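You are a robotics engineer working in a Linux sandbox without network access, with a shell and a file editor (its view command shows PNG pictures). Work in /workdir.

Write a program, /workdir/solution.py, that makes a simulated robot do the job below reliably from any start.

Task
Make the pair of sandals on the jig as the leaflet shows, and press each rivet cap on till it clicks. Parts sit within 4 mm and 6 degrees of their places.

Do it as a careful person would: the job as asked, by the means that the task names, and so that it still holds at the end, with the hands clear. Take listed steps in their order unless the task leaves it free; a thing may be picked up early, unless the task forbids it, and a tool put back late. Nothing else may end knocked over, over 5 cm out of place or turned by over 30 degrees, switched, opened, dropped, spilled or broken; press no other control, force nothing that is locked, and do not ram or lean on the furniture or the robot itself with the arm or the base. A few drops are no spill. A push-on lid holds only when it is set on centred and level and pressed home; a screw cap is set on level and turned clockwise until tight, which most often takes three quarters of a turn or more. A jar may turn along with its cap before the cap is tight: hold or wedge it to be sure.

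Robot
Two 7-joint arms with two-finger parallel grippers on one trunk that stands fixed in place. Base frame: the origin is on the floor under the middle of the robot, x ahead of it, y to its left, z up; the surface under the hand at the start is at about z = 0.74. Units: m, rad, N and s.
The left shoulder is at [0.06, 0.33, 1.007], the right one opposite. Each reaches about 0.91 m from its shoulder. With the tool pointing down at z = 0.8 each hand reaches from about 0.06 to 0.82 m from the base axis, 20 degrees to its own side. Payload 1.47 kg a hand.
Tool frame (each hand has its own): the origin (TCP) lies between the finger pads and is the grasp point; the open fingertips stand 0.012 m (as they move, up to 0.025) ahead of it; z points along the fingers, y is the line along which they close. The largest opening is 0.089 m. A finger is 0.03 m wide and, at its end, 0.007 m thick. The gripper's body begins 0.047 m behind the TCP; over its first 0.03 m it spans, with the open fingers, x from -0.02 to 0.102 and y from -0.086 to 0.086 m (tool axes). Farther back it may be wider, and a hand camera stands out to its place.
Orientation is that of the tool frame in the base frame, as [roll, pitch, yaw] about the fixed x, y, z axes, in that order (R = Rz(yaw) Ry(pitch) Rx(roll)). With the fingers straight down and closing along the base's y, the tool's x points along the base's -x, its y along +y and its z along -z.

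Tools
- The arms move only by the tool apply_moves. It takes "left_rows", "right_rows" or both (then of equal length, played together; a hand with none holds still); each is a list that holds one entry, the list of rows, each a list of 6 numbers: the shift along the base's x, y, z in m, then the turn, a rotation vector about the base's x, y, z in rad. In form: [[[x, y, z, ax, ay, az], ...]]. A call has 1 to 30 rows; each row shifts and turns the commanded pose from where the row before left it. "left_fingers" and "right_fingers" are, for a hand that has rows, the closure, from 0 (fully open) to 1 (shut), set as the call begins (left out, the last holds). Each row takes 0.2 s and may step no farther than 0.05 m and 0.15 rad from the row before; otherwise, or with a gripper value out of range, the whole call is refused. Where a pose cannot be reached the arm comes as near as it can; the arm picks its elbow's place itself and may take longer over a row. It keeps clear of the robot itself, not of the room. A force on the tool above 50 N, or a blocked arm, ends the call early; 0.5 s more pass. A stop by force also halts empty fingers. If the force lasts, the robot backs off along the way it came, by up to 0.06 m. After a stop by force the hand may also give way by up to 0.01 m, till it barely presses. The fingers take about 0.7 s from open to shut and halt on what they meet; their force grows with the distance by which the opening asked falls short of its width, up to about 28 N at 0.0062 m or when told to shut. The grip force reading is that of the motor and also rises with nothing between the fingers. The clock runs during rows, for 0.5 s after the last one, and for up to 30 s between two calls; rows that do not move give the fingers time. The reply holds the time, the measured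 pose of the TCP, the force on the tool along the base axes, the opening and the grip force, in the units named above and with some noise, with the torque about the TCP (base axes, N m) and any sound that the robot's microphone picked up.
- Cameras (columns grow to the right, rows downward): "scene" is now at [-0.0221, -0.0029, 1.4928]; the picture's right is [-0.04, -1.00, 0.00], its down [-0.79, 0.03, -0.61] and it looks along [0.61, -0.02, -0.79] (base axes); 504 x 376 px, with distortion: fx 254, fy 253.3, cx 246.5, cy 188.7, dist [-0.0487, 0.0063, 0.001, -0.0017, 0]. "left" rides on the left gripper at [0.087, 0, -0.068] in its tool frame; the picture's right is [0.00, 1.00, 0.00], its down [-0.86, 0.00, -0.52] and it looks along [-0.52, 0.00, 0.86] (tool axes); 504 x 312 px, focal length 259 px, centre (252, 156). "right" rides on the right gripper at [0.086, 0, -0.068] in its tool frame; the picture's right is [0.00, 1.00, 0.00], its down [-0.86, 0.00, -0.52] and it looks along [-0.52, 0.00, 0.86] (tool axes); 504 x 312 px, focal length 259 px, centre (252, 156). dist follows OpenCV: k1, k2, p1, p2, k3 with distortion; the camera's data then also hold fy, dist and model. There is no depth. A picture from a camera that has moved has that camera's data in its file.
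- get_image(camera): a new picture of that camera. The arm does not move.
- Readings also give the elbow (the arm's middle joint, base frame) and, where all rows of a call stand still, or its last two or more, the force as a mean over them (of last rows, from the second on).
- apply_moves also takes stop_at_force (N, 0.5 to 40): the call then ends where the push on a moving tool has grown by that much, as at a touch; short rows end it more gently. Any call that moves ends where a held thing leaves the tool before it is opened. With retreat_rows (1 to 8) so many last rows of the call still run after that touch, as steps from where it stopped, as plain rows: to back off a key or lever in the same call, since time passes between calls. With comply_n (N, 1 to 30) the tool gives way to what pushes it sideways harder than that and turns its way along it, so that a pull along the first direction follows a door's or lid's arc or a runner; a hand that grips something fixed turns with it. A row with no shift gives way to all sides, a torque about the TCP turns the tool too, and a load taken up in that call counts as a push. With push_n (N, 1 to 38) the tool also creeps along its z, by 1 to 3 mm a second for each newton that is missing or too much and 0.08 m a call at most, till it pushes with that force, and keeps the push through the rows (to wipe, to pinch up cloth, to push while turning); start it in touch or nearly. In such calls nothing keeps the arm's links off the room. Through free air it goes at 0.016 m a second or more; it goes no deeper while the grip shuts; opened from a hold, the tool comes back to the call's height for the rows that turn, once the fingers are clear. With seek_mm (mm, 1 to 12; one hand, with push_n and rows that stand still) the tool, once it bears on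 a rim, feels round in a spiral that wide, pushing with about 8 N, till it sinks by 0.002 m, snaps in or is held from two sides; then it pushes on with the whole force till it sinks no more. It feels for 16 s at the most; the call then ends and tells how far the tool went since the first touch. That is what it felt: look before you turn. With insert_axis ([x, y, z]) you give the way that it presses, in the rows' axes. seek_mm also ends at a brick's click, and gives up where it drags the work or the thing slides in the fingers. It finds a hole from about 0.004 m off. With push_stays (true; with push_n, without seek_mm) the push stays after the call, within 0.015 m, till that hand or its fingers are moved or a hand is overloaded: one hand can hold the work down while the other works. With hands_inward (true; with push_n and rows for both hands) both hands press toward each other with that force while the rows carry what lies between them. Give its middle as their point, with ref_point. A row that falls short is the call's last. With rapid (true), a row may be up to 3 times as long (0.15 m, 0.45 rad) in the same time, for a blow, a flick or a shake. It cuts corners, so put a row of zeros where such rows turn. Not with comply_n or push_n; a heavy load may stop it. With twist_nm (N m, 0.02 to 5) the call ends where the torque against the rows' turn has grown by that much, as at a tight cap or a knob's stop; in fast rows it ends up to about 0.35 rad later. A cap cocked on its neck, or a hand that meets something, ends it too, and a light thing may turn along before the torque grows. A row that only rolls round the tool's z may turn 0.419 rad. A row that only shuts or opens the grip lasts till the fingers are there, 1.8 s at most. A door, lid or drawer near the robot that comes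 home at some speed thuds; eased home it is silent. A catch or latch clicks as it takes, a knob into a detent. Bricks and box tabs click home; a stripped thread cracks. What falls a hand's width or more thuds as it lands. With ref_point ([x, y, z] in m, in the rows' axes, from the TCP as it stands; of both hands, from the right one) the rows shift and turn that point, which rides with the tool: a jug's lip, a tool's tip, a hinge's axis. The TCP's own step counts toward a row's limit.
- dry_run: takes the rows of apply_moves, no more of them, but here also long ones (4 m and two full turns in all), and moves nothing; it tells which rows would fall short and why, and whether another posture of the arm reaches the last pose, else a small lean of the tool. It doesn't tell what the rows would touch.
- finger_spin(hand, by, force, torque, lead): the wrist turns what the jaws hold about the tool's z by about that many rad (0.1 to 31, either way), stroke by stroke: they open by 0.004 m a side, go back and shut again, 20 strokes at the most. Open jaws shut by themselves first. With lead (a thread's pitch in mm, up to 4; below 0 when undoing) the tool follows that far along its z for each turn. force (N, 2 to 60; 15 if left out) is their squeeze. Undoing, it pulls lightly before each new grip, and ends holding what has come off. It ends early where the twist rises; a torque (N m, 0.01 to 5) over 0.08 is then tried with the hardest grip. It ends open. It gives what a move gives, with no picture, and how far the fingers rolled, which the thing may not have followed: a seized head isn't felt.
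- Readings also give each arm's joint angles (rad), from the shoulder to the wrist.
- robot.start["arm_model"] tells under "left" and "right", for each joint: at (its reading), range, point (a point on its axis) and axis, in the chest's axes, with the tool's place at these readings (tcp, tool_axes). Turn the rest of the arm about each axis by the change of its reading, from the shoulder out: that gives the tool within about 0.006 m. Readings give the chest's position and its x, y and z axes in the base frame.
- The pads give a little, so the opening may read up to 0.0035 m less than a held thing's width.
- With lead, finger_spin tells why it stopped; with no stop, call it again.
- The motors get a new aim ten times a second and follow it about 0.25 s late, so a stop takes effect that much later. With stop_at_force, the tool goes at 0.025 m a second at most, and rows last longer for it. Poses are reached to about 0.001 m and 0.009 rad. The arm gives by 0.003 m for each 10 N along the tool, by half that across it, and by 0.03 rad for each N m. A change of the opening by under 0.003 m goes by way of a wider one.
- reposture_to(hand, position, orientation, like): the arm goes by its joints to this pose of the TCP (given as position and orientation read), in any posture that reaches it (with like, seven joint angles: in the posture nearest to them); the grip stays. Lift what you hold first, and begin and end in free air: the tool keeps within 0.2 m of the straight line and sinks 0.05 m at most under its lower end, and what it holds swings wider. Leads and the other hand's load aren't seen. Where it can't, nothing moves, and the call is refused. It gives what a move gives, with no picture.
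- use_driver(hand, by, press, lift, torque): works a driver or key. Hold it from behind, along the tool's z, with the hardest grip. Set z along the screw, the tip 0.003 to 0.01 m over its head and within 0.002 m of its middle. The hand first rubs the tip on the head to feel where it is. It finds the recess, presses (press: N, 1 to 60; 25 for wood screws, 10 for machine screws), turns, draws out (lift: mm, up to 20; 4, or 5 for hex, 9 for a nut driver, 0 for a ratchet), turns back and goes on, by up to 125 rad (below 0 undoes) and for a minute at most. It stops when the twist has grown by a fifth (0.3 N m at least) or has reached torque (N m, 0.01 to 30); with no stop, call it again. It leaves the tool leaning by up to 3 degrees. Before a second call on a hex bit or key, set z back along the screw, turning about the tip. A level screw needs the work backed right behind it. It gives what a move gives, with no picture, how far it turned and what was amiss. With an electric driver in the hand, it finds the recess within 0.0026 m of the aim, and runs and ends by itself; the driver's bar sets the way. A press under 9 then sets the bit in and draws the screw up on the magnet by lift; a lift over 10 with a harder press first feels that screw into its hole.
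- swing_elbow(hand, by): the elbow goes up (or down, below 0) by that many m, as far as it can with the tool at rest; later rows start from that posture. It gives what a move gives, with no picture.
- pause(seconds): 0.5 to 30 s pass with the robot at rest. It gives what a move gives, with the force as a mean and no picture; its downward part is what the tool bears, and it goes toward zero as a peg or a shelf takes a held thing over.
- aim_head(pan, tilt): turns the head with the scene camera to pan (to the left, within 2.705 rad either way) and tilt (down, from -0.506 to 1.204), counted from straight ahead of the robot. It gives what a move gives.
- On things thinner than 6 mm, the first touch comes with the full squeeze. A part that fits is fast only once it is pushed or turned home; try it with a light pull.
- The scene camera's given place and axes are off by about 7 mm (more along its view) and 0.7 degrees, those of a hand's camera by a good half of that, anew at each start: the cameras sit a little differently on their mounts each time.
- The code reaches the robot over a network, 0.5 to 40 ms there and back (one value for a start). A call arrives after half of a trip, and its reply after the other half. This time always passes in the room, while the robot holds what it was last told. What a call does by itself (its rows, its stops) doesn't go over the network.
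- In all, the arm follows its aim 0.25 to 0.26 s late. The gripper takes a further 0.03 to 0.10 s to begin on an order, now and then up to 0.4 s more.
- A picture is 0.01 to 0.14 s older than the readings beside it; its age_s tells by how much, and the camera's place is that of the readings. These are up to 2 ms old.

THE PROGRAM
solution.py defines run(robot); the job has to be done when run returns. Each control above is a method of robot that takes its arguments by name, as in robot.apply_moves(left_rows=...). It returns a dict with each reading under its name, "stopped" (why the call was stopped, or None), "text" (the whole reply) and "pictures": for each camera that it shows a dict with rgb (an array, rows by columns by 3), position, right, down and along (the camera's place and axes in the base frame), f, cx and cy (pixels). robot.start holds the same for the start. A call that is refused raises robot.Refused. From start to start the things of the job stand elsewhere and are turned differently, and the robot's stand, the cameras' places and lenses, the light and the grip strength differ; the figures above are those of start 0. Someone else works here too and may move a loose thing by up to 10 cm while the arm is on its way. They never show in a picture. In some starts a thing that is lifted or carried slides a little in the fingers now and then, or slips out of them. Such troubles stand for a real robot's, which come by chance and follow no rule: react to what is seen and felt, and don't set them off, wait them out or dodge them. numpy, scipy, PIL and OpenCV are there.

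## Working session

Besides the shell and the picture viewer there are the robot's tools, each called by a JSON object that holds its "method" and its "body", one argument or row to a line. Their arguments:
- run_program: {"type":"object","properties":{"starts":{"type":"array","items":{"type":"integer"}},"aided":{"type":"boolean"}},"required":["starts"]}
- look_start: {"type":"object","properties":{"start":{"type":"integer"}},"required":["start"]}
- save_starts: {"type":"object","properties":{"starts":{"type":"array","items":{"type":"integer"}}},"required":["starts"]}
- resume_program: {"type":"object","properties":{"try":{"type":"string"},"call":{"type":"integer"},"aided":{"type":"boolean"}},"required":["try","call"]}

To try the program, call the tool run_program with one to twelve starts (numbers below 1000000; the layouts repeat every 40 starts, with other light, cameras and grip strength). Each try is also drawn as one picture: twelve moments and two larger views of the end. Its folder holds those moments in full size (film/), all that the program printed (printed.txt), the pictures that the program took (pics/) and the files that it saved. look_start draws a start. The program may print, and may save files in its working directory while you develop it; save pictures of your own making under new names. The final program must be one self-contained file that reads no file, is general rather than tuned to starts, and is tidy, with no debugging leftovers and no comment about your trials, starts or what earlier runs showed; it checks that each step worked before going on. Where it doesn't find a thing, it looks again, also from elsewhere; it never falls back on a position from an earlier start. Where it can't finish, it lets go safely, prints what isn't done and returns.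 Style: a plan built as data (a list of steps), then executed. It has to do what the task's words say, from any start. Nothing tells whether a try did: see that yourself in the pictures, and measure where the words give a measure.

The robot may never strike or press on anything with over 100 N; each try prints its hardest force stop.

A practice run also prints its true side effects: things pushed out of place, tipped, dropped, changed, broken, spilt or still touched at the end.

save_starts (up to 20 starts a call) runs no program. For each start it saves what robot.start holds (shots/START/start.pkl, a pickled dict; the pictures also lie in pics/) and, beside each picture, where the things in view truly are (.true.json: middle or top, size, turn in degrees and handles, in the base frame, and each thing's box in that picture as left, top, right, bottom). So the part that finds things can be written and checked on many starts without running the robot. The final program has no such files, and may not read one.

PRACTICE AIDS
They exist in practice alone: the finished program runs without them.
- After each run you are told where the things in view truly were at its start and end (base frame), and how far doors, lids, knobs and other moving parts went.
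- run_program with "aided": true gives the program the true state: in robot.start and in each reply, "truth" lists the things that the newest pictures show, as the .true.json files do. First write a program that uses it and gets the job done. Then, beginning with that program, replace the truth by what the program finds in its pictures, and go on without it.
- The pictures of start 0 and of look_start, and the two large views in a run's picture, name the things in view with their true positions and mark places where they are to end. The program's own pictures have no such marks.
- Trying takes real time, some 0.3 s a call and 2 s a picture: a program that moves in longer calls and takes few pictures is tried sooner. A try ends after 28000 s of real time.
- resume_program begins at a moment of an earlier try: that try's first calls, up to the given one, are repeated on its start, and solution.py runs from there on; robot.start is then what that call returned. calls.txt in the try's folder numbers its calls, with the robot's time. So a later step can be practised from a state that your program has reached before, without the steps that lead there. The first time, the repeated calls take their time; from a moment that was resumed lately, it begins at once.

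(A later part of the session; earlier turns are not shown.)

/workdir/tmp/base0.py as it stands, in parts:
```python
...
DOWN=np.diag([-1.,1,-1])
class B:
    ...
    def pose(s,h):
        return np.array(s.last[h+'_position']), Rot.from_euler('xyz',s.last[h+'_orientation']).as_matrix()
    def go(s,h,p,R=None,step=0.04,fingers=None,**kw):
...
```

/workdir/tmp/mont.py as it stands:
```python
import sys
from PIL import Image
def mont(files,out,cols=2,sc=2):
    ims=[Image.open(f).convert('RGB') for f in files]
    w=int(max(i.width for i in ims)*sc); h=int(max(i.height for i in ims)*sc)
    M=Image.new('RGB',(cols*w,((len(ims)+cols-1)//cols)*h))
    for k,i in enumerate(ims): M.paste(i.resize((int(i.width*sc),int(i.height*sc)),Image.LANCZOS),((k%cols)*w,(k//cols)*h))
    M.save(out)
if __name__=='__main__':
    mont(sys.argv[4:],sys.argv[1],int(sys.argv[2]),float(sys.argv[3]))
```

View /workdir/tmp/a.png

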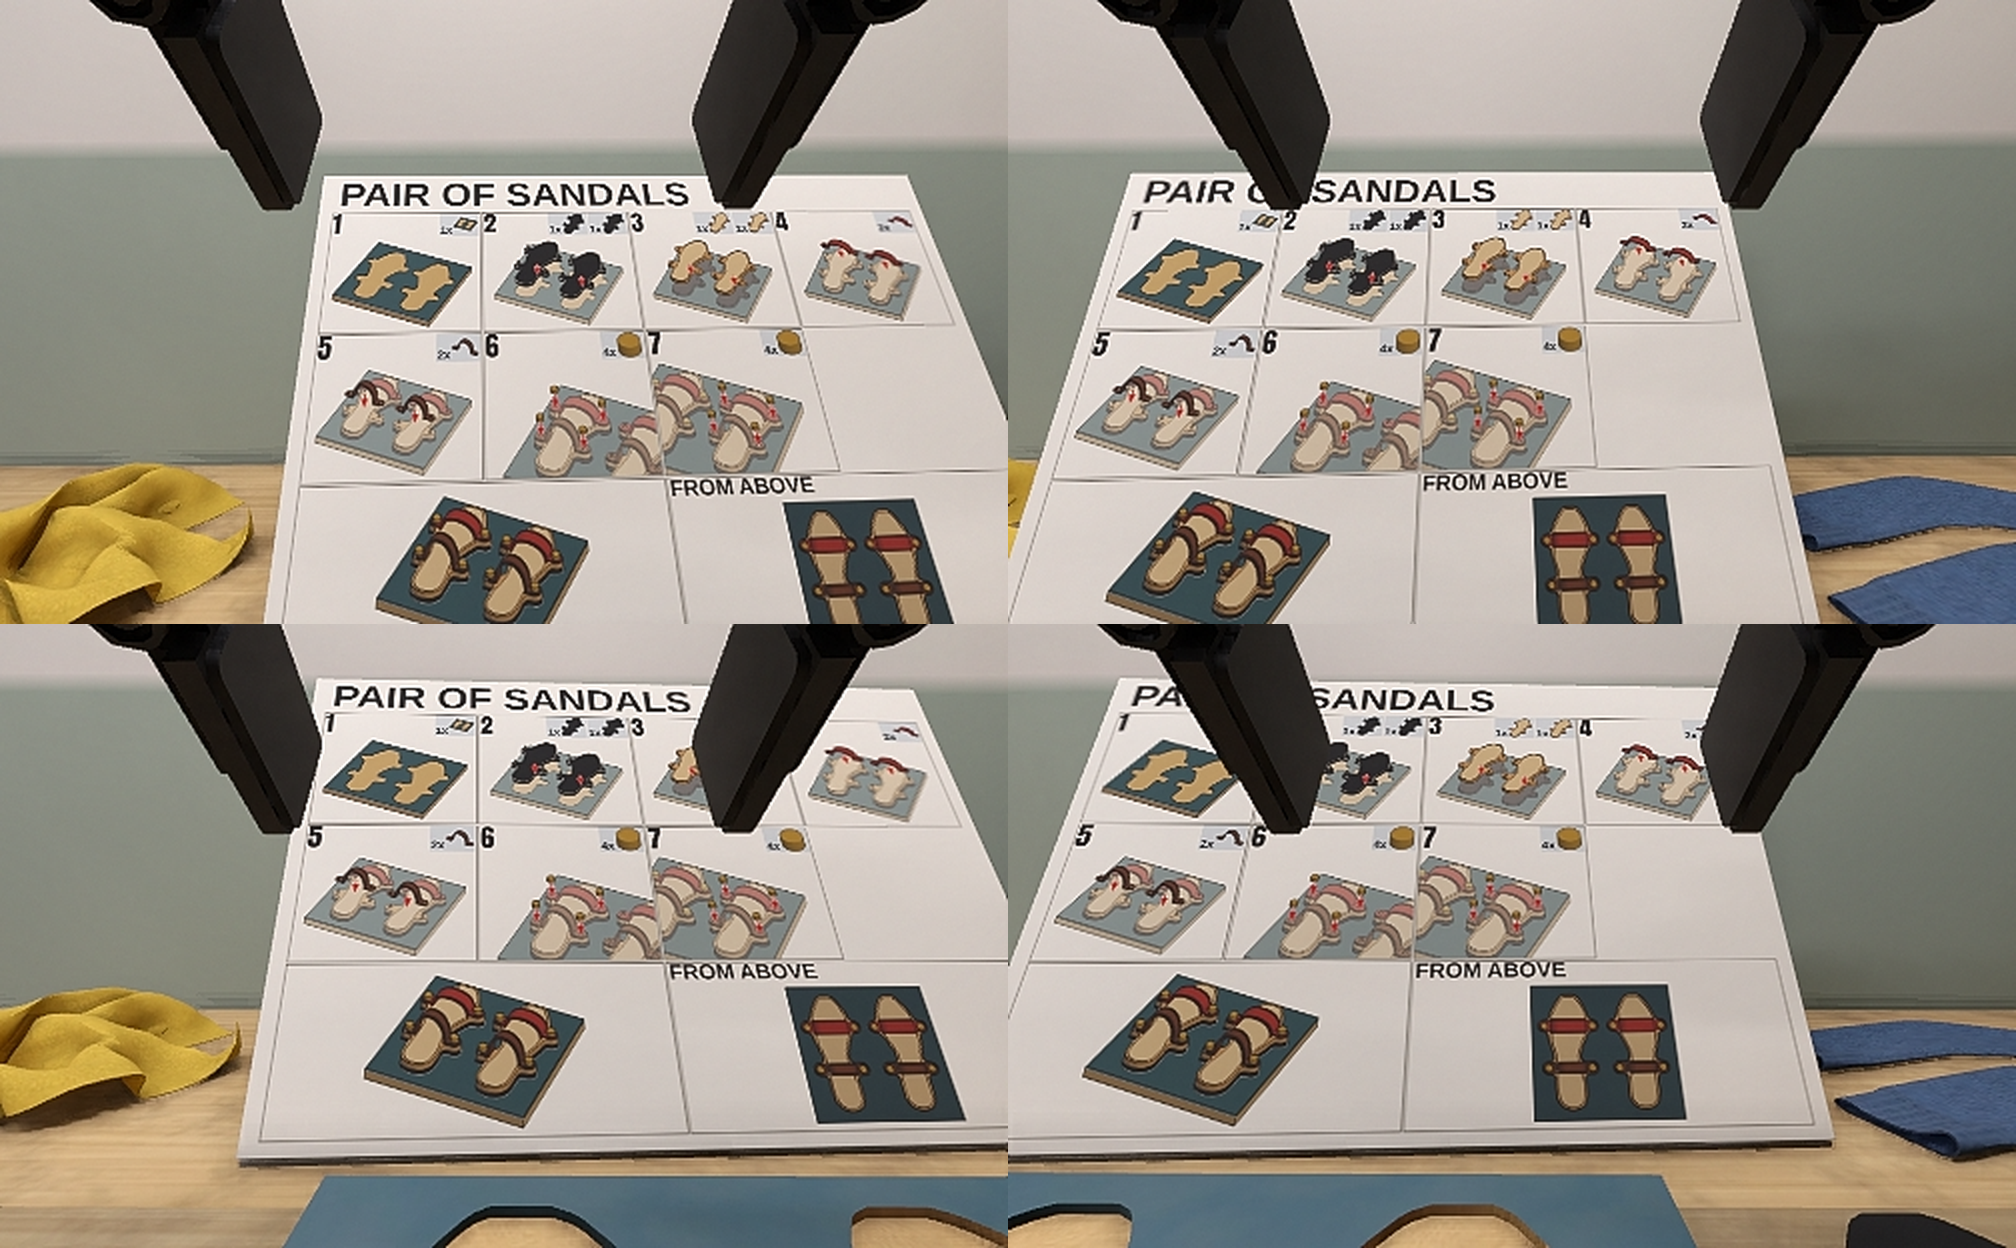

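```bash
cd /workdir/runs/004_start0; python3 ../../tmp/mont.py ../../tmp/a.png 2 2 jig.png jigR.png sole.png bed.png red.png brown.png;  python3 ../../tmp/mont.py ../../tmp/b.png 2 2 cap.png capside.png fing0.5.png fing0.75.png fing0.9.png fing1.0.png; head -c 3000 printed.txt | tail -c 1000
```

```text
-124.0, 'tilt': 0, 'foot_top_z': [0.749, 0.758]}, {'name': 'rivet cap', 'centre': [0.41, 0.059, 0.746], 'size': [0.013, 0.013, 0.009], 'yaw': -83.0, 'tilt': 85, 'foot_top_z': [0.738, 0.755]}, {'name': 'rivet cap', 'centre': [0.457, -0.189, 0.754], 'size': [0.013, 0.013, 0.009], 'yaw': -112.0, 'tilt': 0, 'foot_top_z': [0.749, 0.758]}]
go left [0.35 0.35 1.  ] -> [0.3506 0.3497 0.9998] err [ 0.0006 -0.0003 -0.0002] [-0.0006  0.     -0.0006] None [] w 0.0888 F [0.2, -0.3, -1.1] t 2.5 2.83
time: 2.5
left_position: [0.3506, 0.3497, 0.9998]
left_orientation: [-3.141, 0.0, 3.141]
left_wrist_force: [0.2, -0.3, -1.1]
left_ft_torque: [-0.05, -0.02, -0.01]
left_width: 0.0888
left_grasp_force: 0.1
left_joint angles: [0.469, -0.719, -0.421, 2.505, -0.281, 1.321, -2.927]
left_elbow: [-0.0705, 0.42, 1.2596]
right_position: [0.4392, -0.1461, 1.0538]
right_orientation: [3.141, 0.0, -3.141]
right_wrist_force: [0.5, 0.4, 0.4]
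right_ft_torque: [-0.01, -0.01, 0.01]
right_width: 0.0891
right_grasp_force: 0.
```

View /workdir/tmp/a.png

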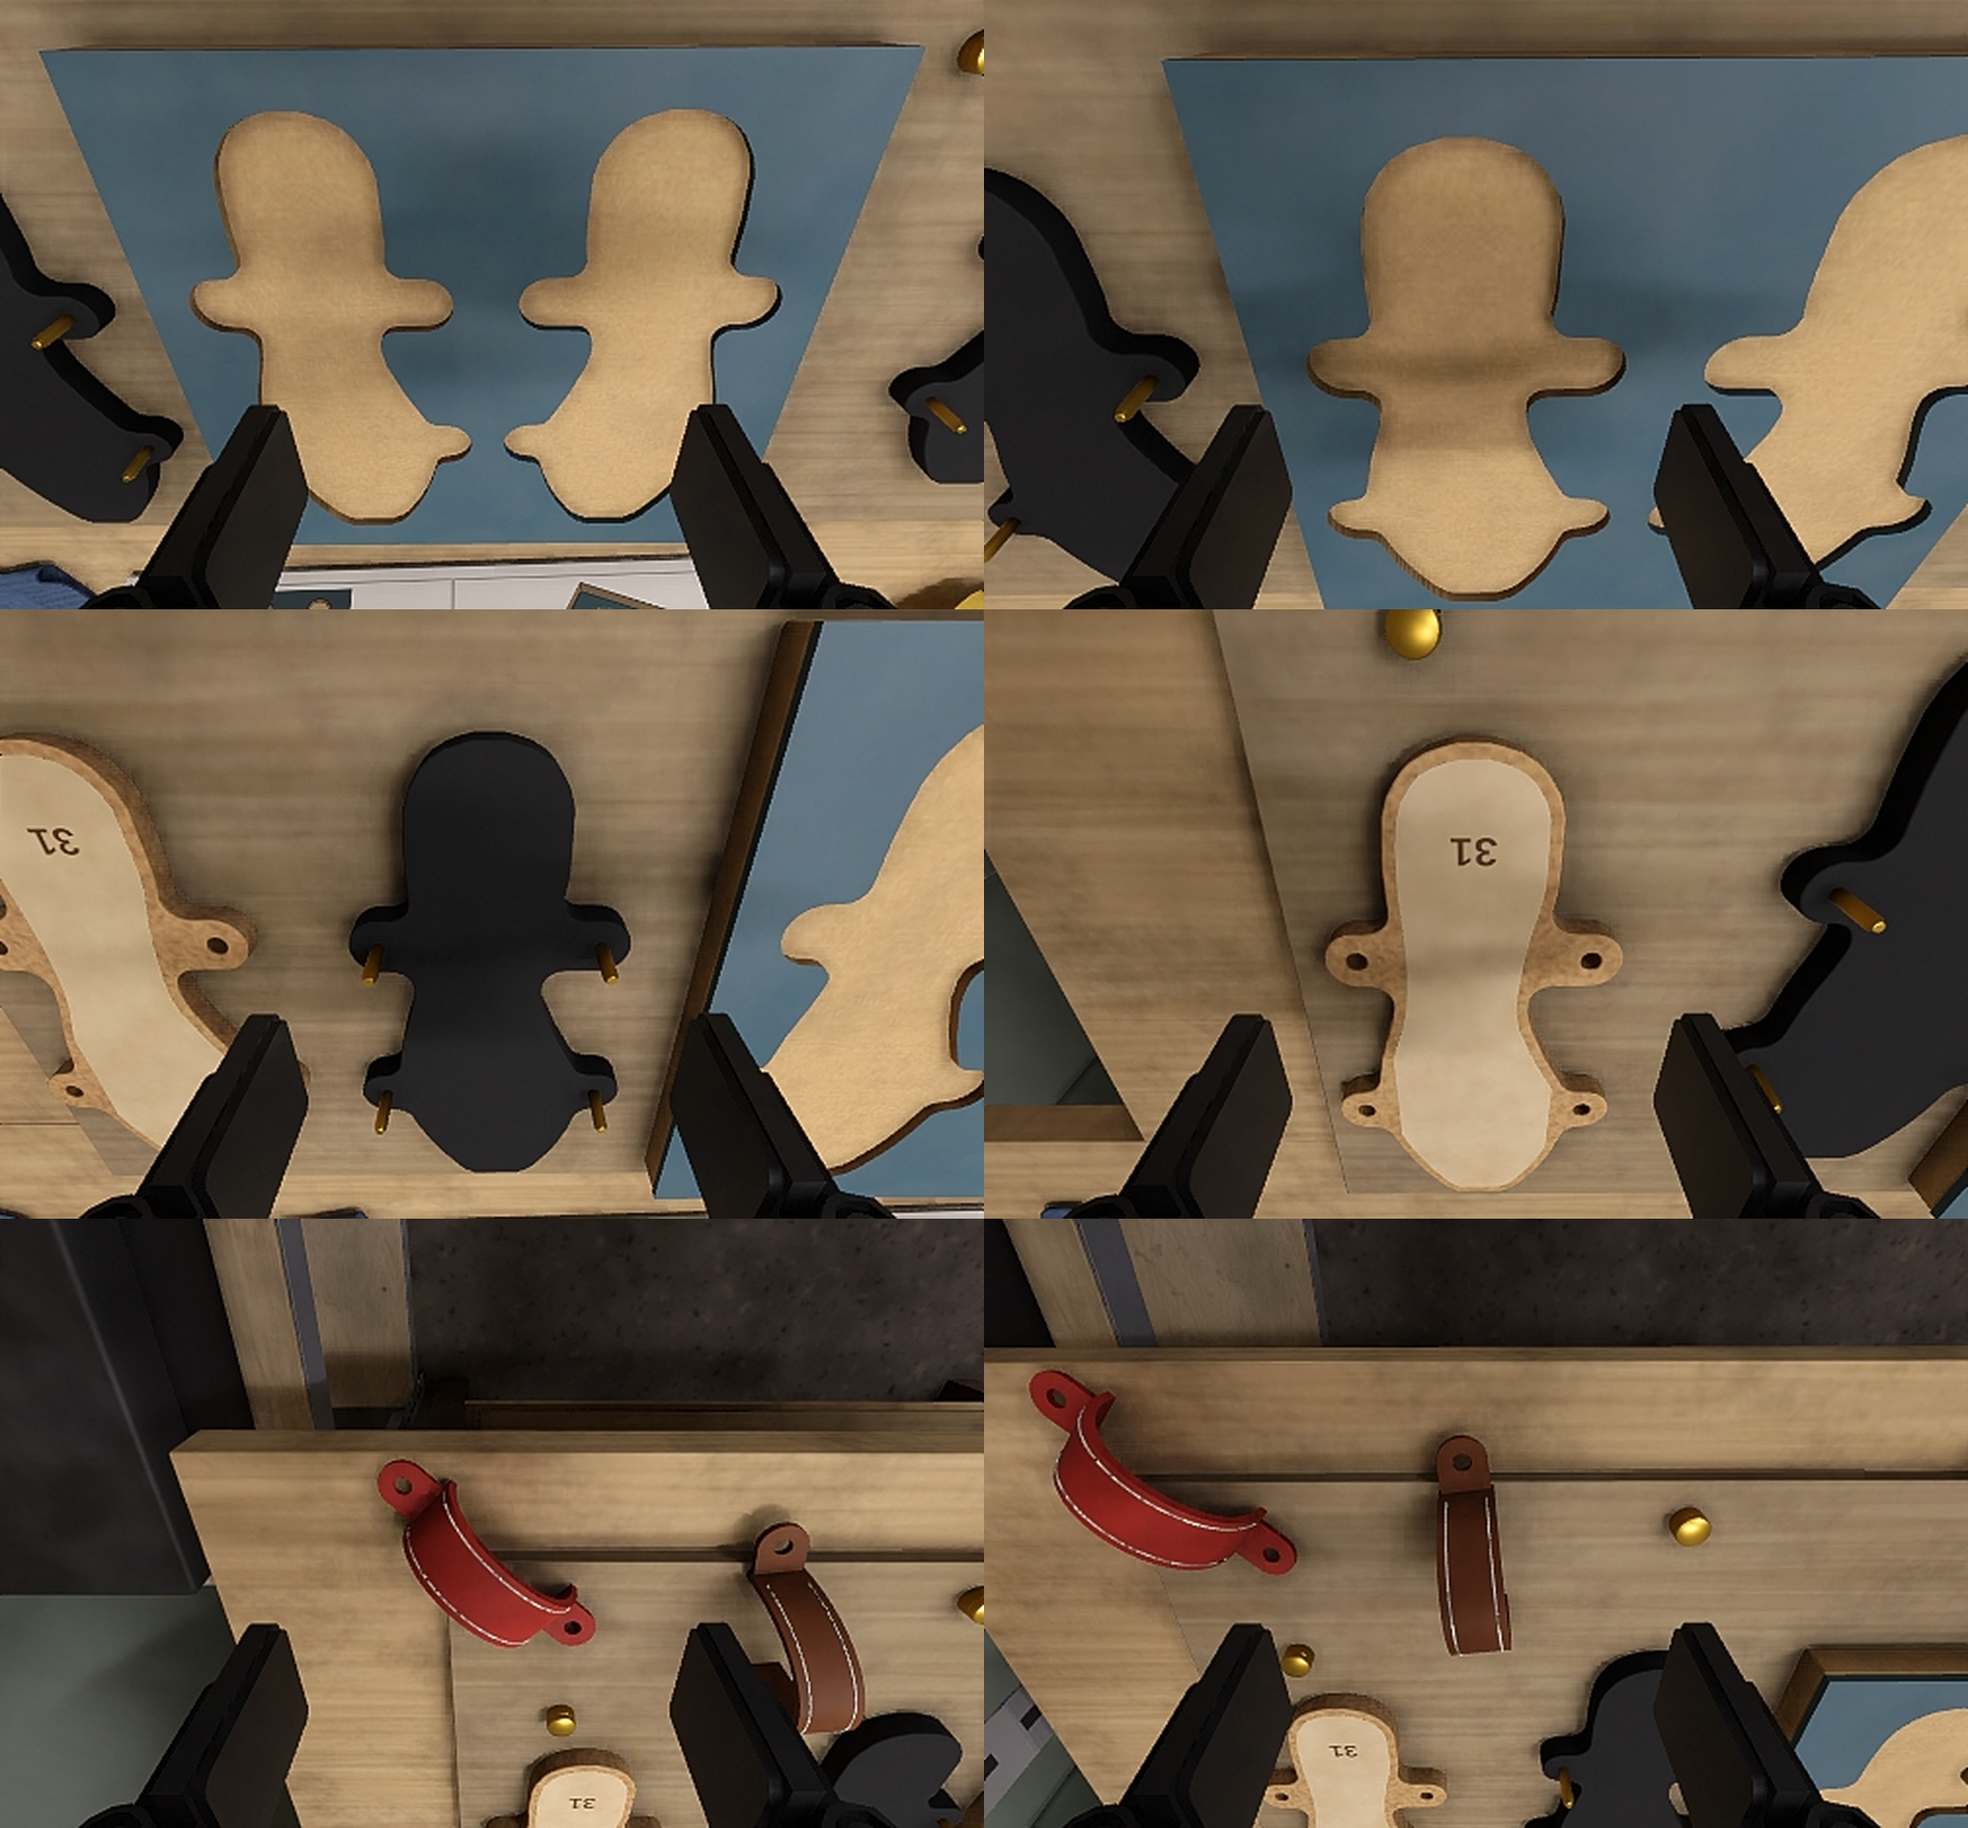

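View /workdir/tmp/b.png

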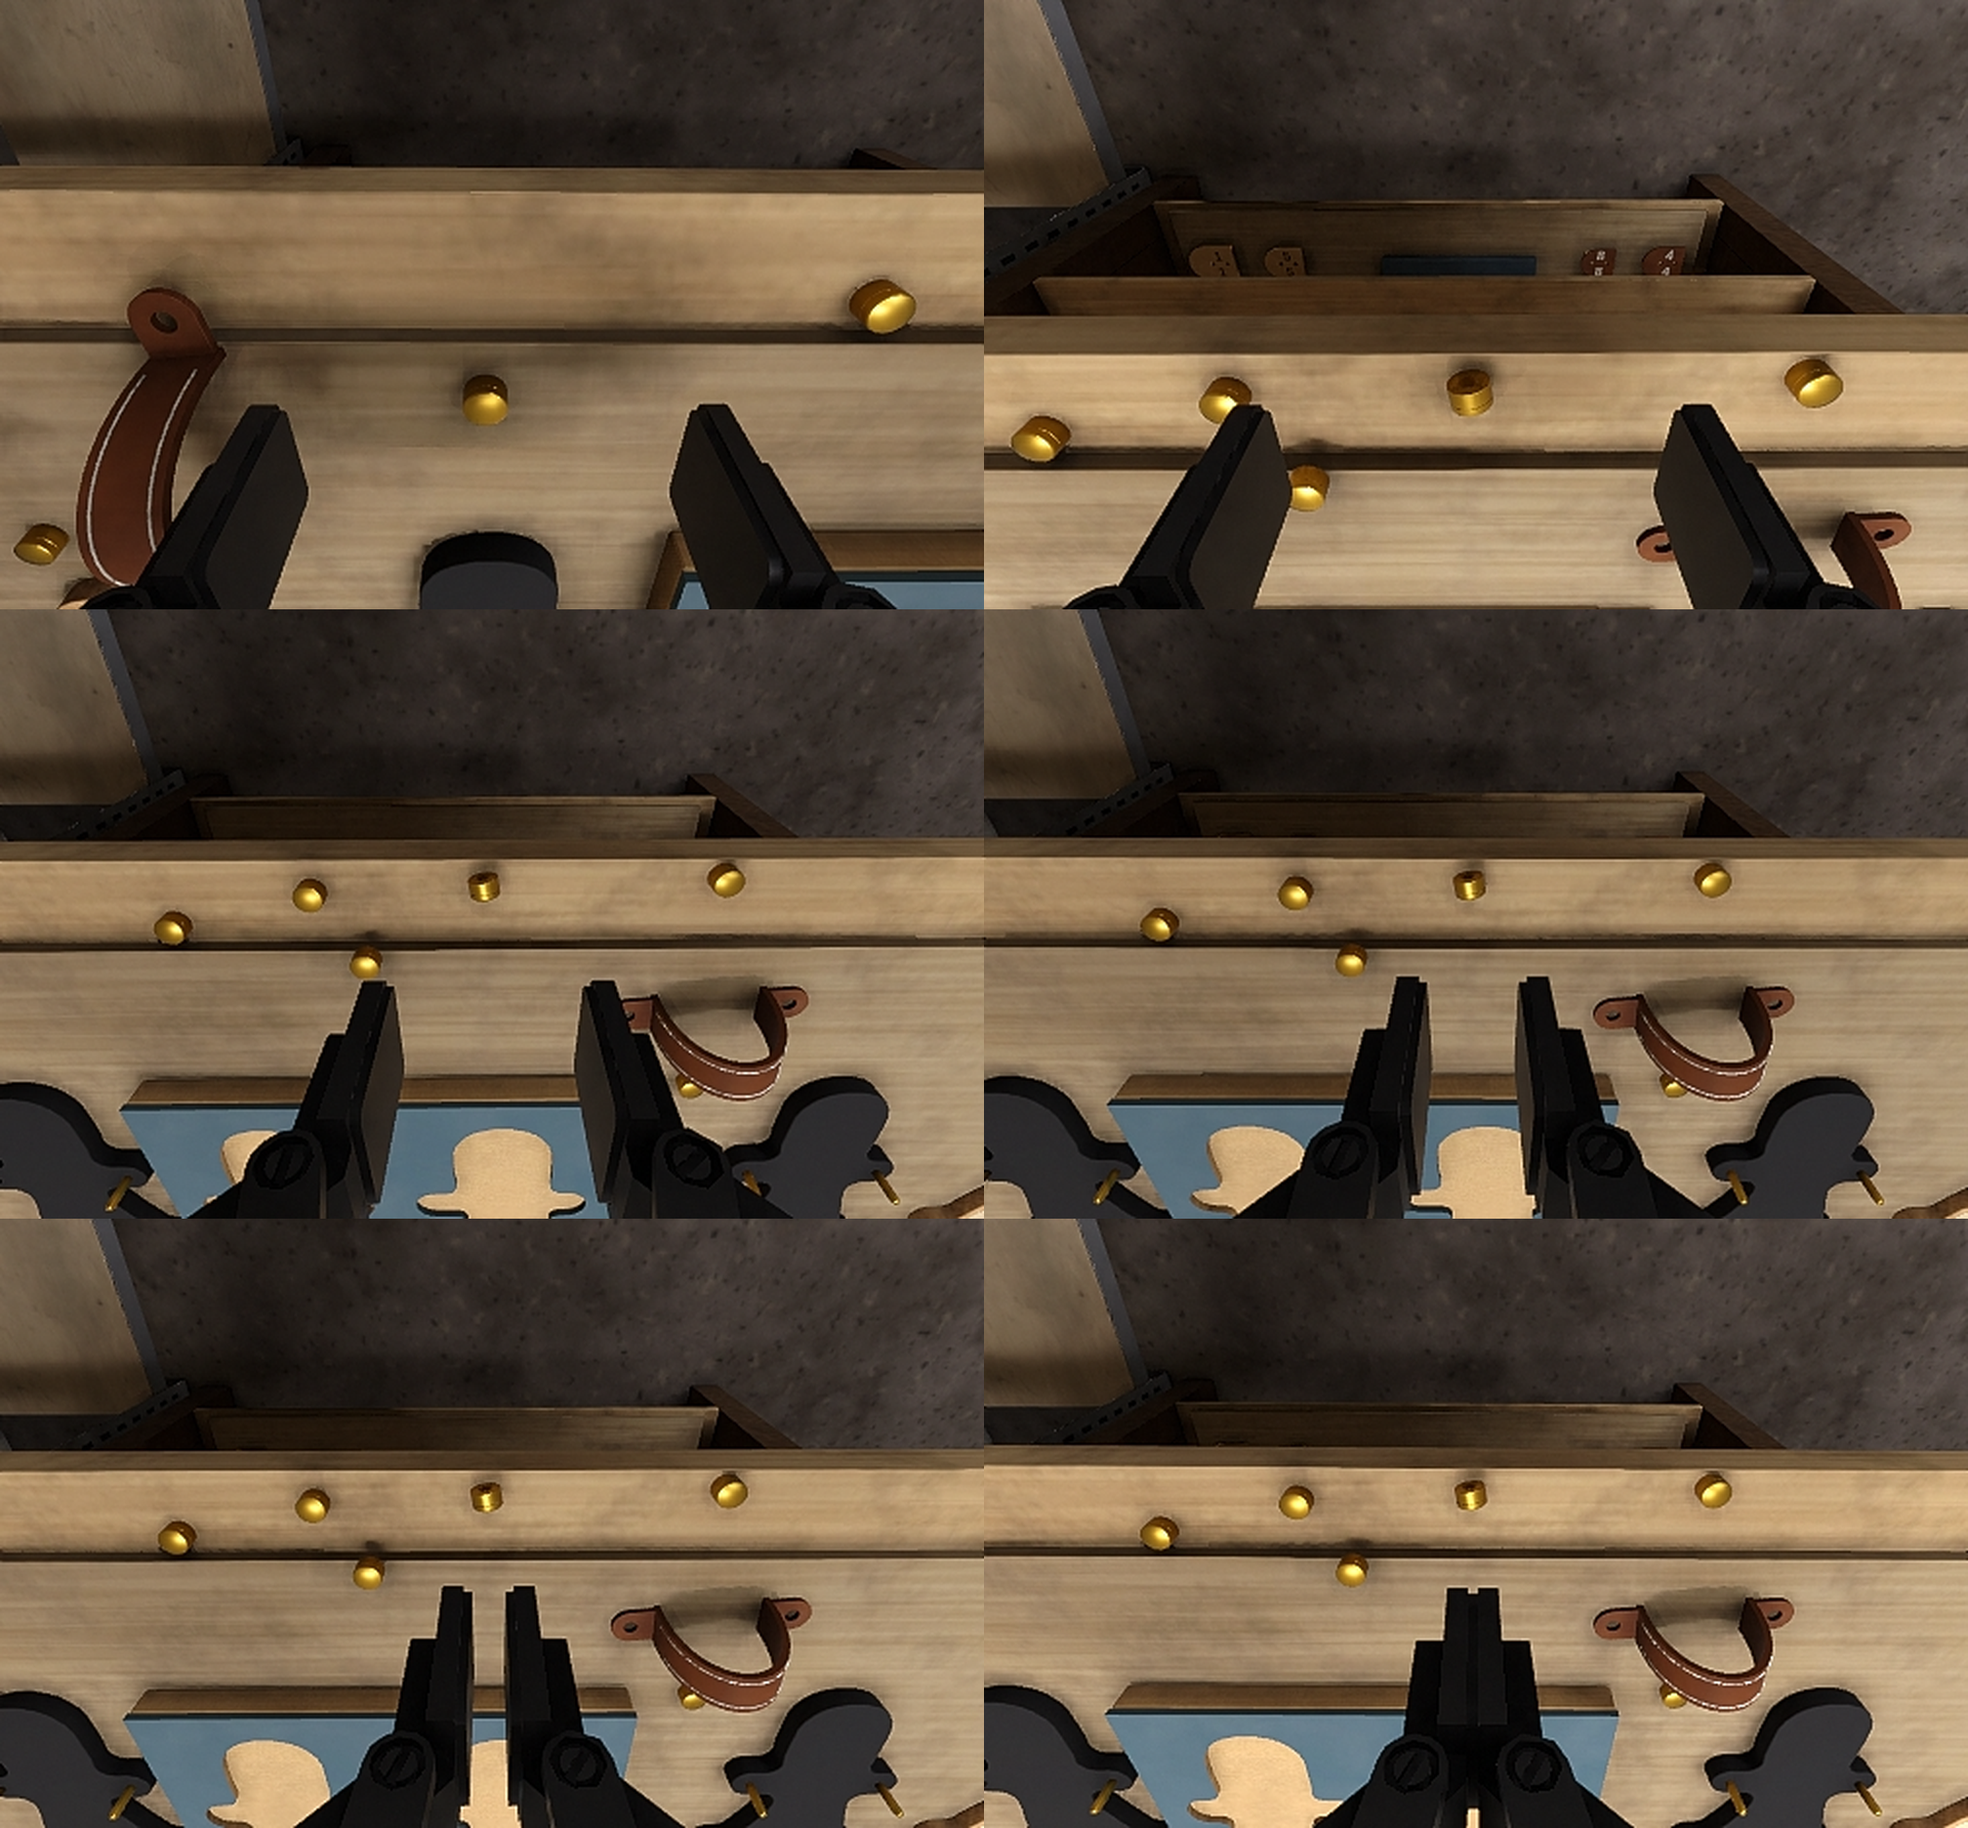

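```bash
cd /workdir; cat tmp/base0.py > solution.py; cat >> solution.py <<'E'
def run(robot):
    b=B(robot)
    b.go('left',[0.35,0.35,1.0],DOWN)
    p0,R0=b.pose('right')
    cmd=p0.copy()
    def mv(d,n=1,w=(0,0,0),z=0,**kw):
        nonlocal cmd
        d=np.array(d,float)
        rows=[list(map(float,np.r_[d,w]/n))]*n+[[0.]*6]*z
        t=time.time()
        r=robot.apply_moves(right_rows=[rows],**kw); b.last=r
        cmd=cmd+d
        p,R=b.pose('right')
        print('d',np.round(d*1e3,1),n,z,'err mm',np.round((p-cmd)*1e3,1),'rot',np.round(Rot.from_matrix(R@DOWN.T).as_rotvec()*1e3,0),r['right_joint angles'],r['time'],round(time.time()-t,2))
    mv(np.array([0.6,-0.05,0.85])-p0,10)
    mv([0,0,0]); mv([0,0,0]); mv([0,0,0],z=5)
    for d in ([0.0005,0,0],)*5+([-0.0005,0,0],)*5+([0,0.0005,0],)*5+([0,-0.0005,0],)*5+([0,0,-0.001],)*5: mv(d)
    mv([0,0,0.02]); mv([0,0,0]); mv([0,0,-0.02]); mv([0,0,0]);mv([0,0,0.02],8); mv([0,0,-0.02],8)
    mv([0.03,0,0]); mv([0,0,0]); mv([-0.03,0,0]); mv([0,0,0]); mv([0,0.03,0]); mv([0,0,0]); mv([0,-0.03,0]); mv([0,0,0])
    mv([0,0,0.02],1,stop_at_force=5); mv([0,0,-0.02],1,stop_at_force=5)
    print(robot.dry_run(right_rows=[[[0,0,0,0,0,1.5],[0,0,0,0,0,1.5]]]))
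    print(robot.dry_run(right_rows=[[[0,0,0,0,0,-1.5],[0,0,0,0,0,-1.5]]]))
    print(robot.dry_run(left_rows=[[[0.2,-0.2,-0.15,0,0,0],[0,0,0,0,0,1.5],[0,0,0,0,0,1.5]]])['text'])
    print(robot.dry_run(left_rows=[[[0.2,-0.2,-0.15,0,0,0],[0,0,0,0,0,-1.5],[0,0,0,0,0,-1.5]]])['text'])
    print([a for a in dir(robot) if not a.startswith('_')])
E
```

```text
(no output)
```

{"method": "run_program", "body": {
  "starts": [0]
}}

```text
start 0: the program ran to its end; ended at 44 s after 50 calls; force stops 0; side effects: none; picture: runs/005_start0/film.png
truly, at the start (base frame, m): left-foot sandal sole middle [0.623, 0.248, 0.764], turned -91.0 degrees; left-foot cork footbed middle [0.709, 0.391, 0.754], turned 83.0 degrees; red toe strap middle [0.464, 0.377, 0.763], turned 29.0 degrees; brown instep strap middle [0.474, 0.165, 0.772], turned -85.0 degrees; right-foot sandal sole middle [0.65, -0.2, 0.764], turned -90.0 degrees; right-foot cork footbed middle [0.65, -0.332, 0.754], turned -90.0 degrees; red toe strap middle [0.439, -0.378, 0.76], turned -132.0 degrees; brown instep strap middle [0.469, -0.268, 0.772], turned -173.0 degrees; rivet cap middle [0.415, -0.016, 0.745], turned 85.0 degrees; rivet cap middle [0.408, 0.161, 0.745], turned 162.0 degrees; rivet cap middle [0.525, 0.166, 0.754], turned -128.0 degrees; rivet cap middle [0.444, 0.006, 0.754], turned -84.0 degrees; rivet cap middle [0.431, -0.08, 0.745], turned -12.0 degrees; rivet cap middle [0.525, -0.346, 0.754], turned -124.0 degrees; rivet cap middle [0.41, 0.059, 0.746], turned -83.0 degrees; rivet cap middle [0.457, -0.189, 0.754], turned -112.0 degrees
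truly, at the end (base frame, m): left-foot sandal sole middle [0.623, 0.248, 0.764], turned -91.0 degrees; left-foot cork footbed middle [0.709, 0.391, 0.754], turned 83.0 degrees; red toe strap middle [0.464, 0.377, 0.763], turned 29.0 degrees; brown instep strap middle [0.474, 0.165, 0.772], turned -85.0 degrees; right-foot sandal sole middle [0.65, -0.2, 0.764], turned -90.0 degrees; right-foot cork footbed middle [0.65, -0.332, 0.754], turned -90.0 degrees; rivet cap middle [0.415, -0.016, 0.745], turned 85.0 degrees; rivet cap middle [0.408, 0.161, 0.745], turned 162.0 degrees; rivet cap middle [0.525, 0.166, 0.754], turned -128.0 degrees; rivet cap middle [0.444, 0.006, 0.754], turned -84.0 degrees; rivet cap middle [0.431, -0.08, 0.745], turned -12.0 degrees; rivet cap middle [0.41, 0.059, 0.746], turned -83.0 degrees; sandal jig middle [0.64, 0.005, 0.759], turned -90.0 degrees; sandal making board middle [0.605, 0.005, 0.744], turned -90.0 degrees; sandal leaflet middle [0.914, -0.014, 0.873], turned -88.0 degrees
 [0. 0. 0.] 1 0 err mm [ 0.1  0.3 -0.4] rot [1. 0. 1.] [1.061, 0.716, -0.778, 1.541, 0.539, 1.11, -2.979] 28.1 0.78
d [  0.   0. -20.] 1 0 err mm [-0.2 -0.5 -0.4] rot [1. 0. 1.] [1.051, 0.735, -0.756, 1.564, 0.553, 1.068, -2.988] 28.8 0.82
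d [0. 0. 0.] 1 0 err mm [-0.4 -0.6 -0.3] rot [1. 0. 1.] [1.052, 0.735, -0.756, 1.564, 0.552, 1.066, -2.988] 29.6 0.77
d [ 0.  0. 20.] 8 0 err mm [ 0.4  0.7 -0.1] rot [1. 0. 1.] [1.072, 0.721, -0.792, 1.539, 0.55, 1.115, -2.985] 31.7 2.41
d [  0.   0. -20.] 8 0 err mm [-0.3 -0.4 -0.5] rot [1. 0. 1.] [1.059, 0.742, -0.768, 1.562, 0.564, 1.072, -2.995] 33.9 2.57
d [30.  0.  0.] 1 0 err mm [-0.3 -0.5 -1. ] rot [-2.  2.  1.] [0.962, 0.822, -0.73, 1.405, 0.569, 1.133, -2.993] 34.7 0.9
d [0. 0. 0.] 1 0 err mm [-0.5 -0.3 -0.7] rot [1. 0. 1.] [0.962, 0.82, -0.73, 1.407, 0.569, 1.131, -2.993] 35.5 0.81
d [-30.   0.   0.] 1 0 err mm [-0.6 -0.3 -0.7] rot [2. 0. 1.] [1.065, 0.742, -0.773, 1.564, 0.569, 1.07, -2.998] 36.4 0.94
d [0. 0. 0.] 1 0 err mm [-0.5 -0.5 -0.6] rot [1. 0. 1.] [1.065, 0.744, -0.773, 1.562, 0.569, 1.073, -2.997] 37.1 0.72
d [ 0. 30.  0.] 1 0 err mm [ 0.  -0.6 -0.6] rot [1. 0. 1.] [1.059, 0.782, -0.744, 1.48, 0.564, 1.101, -2.939] 38.0 1.65
d [0. 0. 0.] 1 0 err mm [ 0.  -0.9 -0.5] rot [1. 0. 1.] [1.059, 0.782, -0.744, 1.482, 0.564, 1.101, -2.939] 38.7 0.77
d [  0. -30.   0.] 1 0 err mm [ 0.3  2.  -0.1] rot [1. 0. 1.] [1.063, 0.747, -0.773, 1.552, 0.569, 1.079, -2.993] 40.2 1.47
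d [0. 0. 0.] 1 0 err mm [ 0.1 -0.4  0.1] rot [1. 0. 1.] [1.061, 0.744, -0.773, 1.559, 0.567, 1.075, -2.997] 41.7 1.52
d [ 0.  0. 20.] 1 0 err mm [ 0.3 -0.2  0.1] rot [1. 0. 1.] [1.063, 0.716, -0.78, 1.539, 0.541, 1.112, -2.981] 43.0 1.42
d [  0.   0. -20.] 1 0 err mm [ 0.4  0.1 -0.1] rot [1. 0. 1.] [1.051, 0.738, -0.756, 1.557, 0.555, 1.072, -2.988] 44.4 1.84
{'stopped': None, 'text': 'right hand would fall short: row 1, 2 (row 1: joint 7 at its end (1 is at the shoulder); short by 0.0 m and 0.454 rad; another posture of the arm reaches the last pose)', 'right hand would fall short': 'row 1, 2 (row 1: joint 7 at its end (1 is at the shoulder); short by 0.0 m and 0.454 rad; another posture of the arm reaches the last pose)', 'pictures': {}}
{'stopped': None, 'text': 'every row is in reach', 'every row is in reach': '', 'pictures': {}}
every row is in reach
left hand would fall short: row 2, 3 (row 2: joint 7 at its end (1 is at the shoulder); short by 0.0 m and 0.436 rad; another posture of the arm reaches the last pose)
['Refused', 'start']
```

```bash
cd /workdir; cat $(ls -d runs/*/ | tail -1)printed.txt | cut -c1-900 | sed 's/  */ /g'
```

```text
go left [0.35 0.35 1. ] -> [0.3508 0.3496 1.0003] err [ 0.0008 -0.0004 0.0003] [-0.0006 0. -0.0006] None [] w 0.0888 F [0.2, -0.3, -1.1] t 2.5 2.23
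d [ 160.7 96. -203.8] 10 0 err mm [-0.7 0.2 0.3] rot [1. 2. 1.] [1.052, 0.728, -0.757, 1.557, 0.545, 1.08, -2.983] 5.1 2.19
d [0. 0. 0.] 1 0 err mm [-1.2 -0.2 -0.3] rot [1. 0. 1.] [1.054, 0.724, -0.759, 1.562, 0.546, 1.075, -2.985] 5.8 1.4
d [0. 0. 0.] 1 0 err mm [-1.2 -0.2 -0.3] rot [1. 0. 1.] [1.054, 0.724, -0.759, 1.562, 0.545, 1.075, -2.985] 6.5 0.72
d [0. 0. 0.] 1 5 err mm [-1.2 -0.2 -0.3] rot [1. 0. 1.] [1.054, 0.724, -0.759, 1.562, 0.545, 1.075, -2.985] 8.3 1.39
d [0.5 0. 0. ] 1 0 err mm [-0.6 -0.5 -0.4] rot [1. 0. 1.] [1.052, 0.728, -0.757, 1.559, 0.546, 1.077, -2.985] 9.0 0.72
d [0.5 0. 0. ] 1 0 err mm [-0.2 -0.3 -0.3] rot [1. 0. 1.] [1.049, 0.73, -0.756, 1.553, 0.546, 1.079, -2.985] 9.8 0.74
d [0.5 0. 0. ] 1 0 err mm [ 0.6 -0.1 0. ] rot [1. 0. 1.] [1.045, 0.733, -0.754, 1.548, 0.546, 1.08, -2.985] 10.5 0.69
d [0.5 0. 0. ] 1 0 err mm [ 0. -0.3 -0.2] rot [1. 0. 1.] [1.045, 0.733, -0.754, 1.548, 0.546, 1.08, -2.985] 11.2 1.18
d [0.5 0. 0. ] 1 0 err mm [ 0.2 -0.2 -0.4] rot [1. 0. 1.] [1.042, 0.735, -0.754, 1.543, 0.546, 1.084, -2.985] 11.9 0.68
d [-0.5 0. 0. ] 1 0 err mm [-0.3 -0.3 -0.4] rot [1. 0. 1.] [1.045, 0.733, -0.754, 1.548, 0.546, 1.08, -2.985] 12.7 0.67
d [-0.5 0. 0. ] 1 0 err mm [ 0.3 -0.3 -0.3] rot [1. 0. 1.] [1.045, 0.733, -0.754, 1.548, 0.546, 1.08, -2.985] 13.4 0.64
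d [-0.5 0. 0. ] 1 0 err mm [-0.2 -0.5 -0.7] rot [1. 0. 1.] [1.047, 0.73, -0.754, 1.553, 0.545, 1.079, -2.983] 14.2 0.66
d [-0.5 0. 0. ] 1 0 err mm [ 0.4 -0.3 -0.5] rot [1. 0. 1.] [1.047, 0.73, -0.754, 1.553, 0.545, 1.079, -2.983] 14.9 0.73
d [-0.5 0. 0. ] 1 0 err mm [-0.4 -0.2 -0.4] rot [1. 0. 1.] [1.051, 0.728, -0.756, 1.559, 0.543, 1.077, -2.983] 15.6 0.71
d [0. 0.5 0. ] 1 0 err mm [-0.3 -0.6 -0.3] rot [1. 0. 1.] [1.051, 0.728, -0.756, 1.559, 0.545, 1.077, -2.983] 16.4 1.33
d [0. 0.5 0. ] 1 0 err mm [-0.3 0. -0.2] rot [1. 0. 1.] [1.051, 0.728, -0.754, 1.555, 0.543, 1.079, -2.981] 17.1 0.88
d [0. 0.5 0. ] 1 0 err mm [-0.3 -0.6 -0.3] rot [1. 0. 1.] [1.051, 0.728, -0.754, 1.555, 0.543, 1.077, -2.981] 17.8 0.68
d [0. 0.5 0. ] 1 0 err mm [-0.1 0. -0.1] rot [1. 0. 1.] [1.066, 0.74, -0.777, 1.55, 0.564, 1.086, -2.99] 18.6 0.7
d [0. 0.5 0. ] 1 0 err mm [-0.2 -0.6 -0.3] rot [1. 0. 1.] [1.066, 0.74, -0.777, 1.552, 0.564, 1.086, -2.99] 19.3 0.71
d [ 0. -0.5 0. ] 1 0 err mm [-0.1 -0.1 -0.2] rot [1. 0. 1.] [1.066, 0.74, -0.777, 1.552, 0.564, 1.086, -2.99] 20.0 0.68
d [ 0. -0.5 0. ] 1 0 err mm [-0.1 0.4 -0.2] rot [1. 0. 1.] [1.066, 0.74, -0.777, 1.552, 0.564, 1.086, -2.99] 20.8 0.7
d [ 0. -0.5 0. ] 1 0 err mm [-0.3 -0.3 -0.4] rot [1. 0. 1.] [1.065, 0.738, -0.777, 1.553, 0.564, 1.086, -2.991] 21.5 1.16
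d [ 0. -0.5 0. ] 1 0 err mm [-0.3 0.3 -0.3] rot [1. 0. 1.] [1.065, 0.738, -0.777, 1.553, 0.564, 1.086, -2.991] 22.2 0.77
d [ 0. -0.5 0. ] 1 0 err mm [ 0. -0.3 -0.4] rot [1. 0. 1.] [1.065, 0.737, -0.778, 1.557, 0.562, 1.084, -2.993] 23.0 0.67
d [ 0. 0. -1.] 1 0 err mm [-0.2 -0.2 -0.2] rot [1. 0. 1.] [1.065, 0.738, -0.777, 1.557, 0.564, 1.082, -2.993] 23.7 0.73
d [ 0. 0. -1.] 1 0 err mm [-0.4 -0.2 -0.4] rot [1. 0. 1.] [1.063, 0.738, -0.775, 1.559, 0.564, 1.079, -2.995] 24.4 0.71
d [ 0. 0. -1.] 1 0 err mm [-0.4 -0.3 -0.6] rot [1. 0. 1.] [1.063, 0.74, -0.773, 1.56, 0.565, 1.077, -2.995] 25.2 0.72
d [ 0. 0. -1.] 1 0 err mm [-0.4 -0.4 0.4] rot [1. 0. 1.] [1.063, 0.74, -0.773, 1.56, 0.565, 1.077, -2.995] 25.9 0.78
d [ 0. 0. -1.] 1 0 err mm [-0.1 -0.4 -1. ] rot [1. 0. 1.] [1.061, 0.744, -0.77, 1.56, 0.567, 1.073, -2.995] 26.6 1.24
d [ 0. 0. 20.] 1 0 err mm [ 0.2 0.3 -0.5] rot [1. 0. 1.] [1.063, 0.716, -0.778, 1.541, 0.539, 1.11, -2.979] 27.4 0.83
d [0. 0. 0.] 1 0 err mm [ 0.1 0.3 -0.4] rot [1. 0. 1.] [1.061, 0.716, -0.778, 1.541, 0.539, 1.11, -2.979] 28.1 0.78
d [ 0. 0. -20.] 1 0 err mm [-0.2 -0.5 -0.4] rot [1. 0. 1.] [1.051, 0.735, -0.756, 1.564, 0.553, 1.068, -2.988] 28.8 0.82
d [0. 0. 0.] 1 0 err mm [-0.4 -0.6 -0.3] rot [1. 0. 1.] [1.052, 0.735, -0.756, 1.564, 0.552, 1.066, -2.988] 29.6 0.77
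d [ 0. 0. 20.] 8 0 err mm [ 0.4 0.7 -0.1] rot [1. 0. 1.] [1.072, 0.721, -0.792, 1.539, 0.55, 1.115, -2.985] 31.7 2.41
d [ 0. 0. -20.] 8 0 err mm [-0.3 -0.4 -0.5] rot [1. 0. 1.] [1.059, 0.742, -0.768, 1.562, 0.564, 1.072, -2.995] 33.9 2.57
d [30. 0. 0.] 1 0 err mm [-0.3 -0.5 -1. ] rot [-2. 2. 1.] [0.962, 0.822, -0.73, 1.405, 0.569, 1.133, -2.993] 34.7 0.9
d [0. 0. 0.] 1 0 err mm [-0.5 -0.3 -0.7] rot [1. 0. 1.] [0.962, 0.82, -0.73, 1.407, 0.569, 1.131, -2.993] 35.5 0.81
d [-30. 0. 0.] 1 0 err mm [-0.6 -0.3 -0.7] rot [2. 0. 1.] [1.065, 0.742, -0.773, 1.564, 0.569, 1.07, -2.998] 36.4 0.94
d [0. 0. 0.] 1 0 err mm [-0.5 -0.5 -0.6] rot [1. 0. 1.] [1.065, 0.744, -0.773, 1.562, 0.569, 1.073, -2.997] 37.1 0.72
d [ 0. 30. 0.] 1 0 err mm [ 0. -0.6 -0.6] rot [1. 0. 1.] [1.059, 0.782, -0.744, 1.48, 0.564, 1.101, -2.939] 38.0 1.65
d [0. 0. 0.] 1 0 err mm [ 0. -0.9 -0.5] rot [1. 0. 1.] [1.059, 0.782, -0.744, 1.482, 0.564, 1.101, -2.939] 38.7 0.77
d [ 0. -30. 0.] 1 0 err mm [ 0.3 2. -0.1] rot [1. 0. 1.] [1.063, 0.747, -0.773, 1.552, 0.569, 1.079, -2.993] 40.2 1.47
d [0. 0. 0.] 1 0 err mm [ 0.1 -0.4 0.1] rot [1. 0. 1.] [1.061, 0.744, -0.773, 1.559, 0.567, 1.075, -2.997] 41.7 1.52
d [ 0. 0. 20.] 1 0 err mm [ 0.3 -0.2 0.1] rot [1. 0. 1.] [1.063, 0.716, -0.78, 1.539, 0.541, 1.112, -2.981] 43.0 1.42
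d [ 0. 0. -20.] 1 0 err mm [ 0.4 0.1 -0.1] rot [1. 0. 1.] [1.051, 0.738, -0.756, 1.557, 0.555, 1.072, -2.988] 44.4 1.84
{'stopped': None, 'text': 'right hand would fall short: row 1, 2 (row 1: joint 7 at its end (1 is at the shoulder); short by 0.0 m and 0.454 rad; another posture of the arm reaches the last pose)', 'right hand would fall short': 'row 1, 2 (row 1: joint 7 at its end (1 is at the shoulder); short by 0.0 m and 0.454 rad; another posture of the arm reaches the last pose)', 'pictures': {}}
{'stopped': None, 'text': 'every row is in reach', 'every row is in reach': '', 'pictures': {}}
every row is in reach
left hand would fall short: row 2, 3 (row 2: joint 7 at its end (1 is at the shoulder); short by 0.0 m and 0.436 rad; another posture of the arm reaches the last pose)
['Refused', 'start']
```

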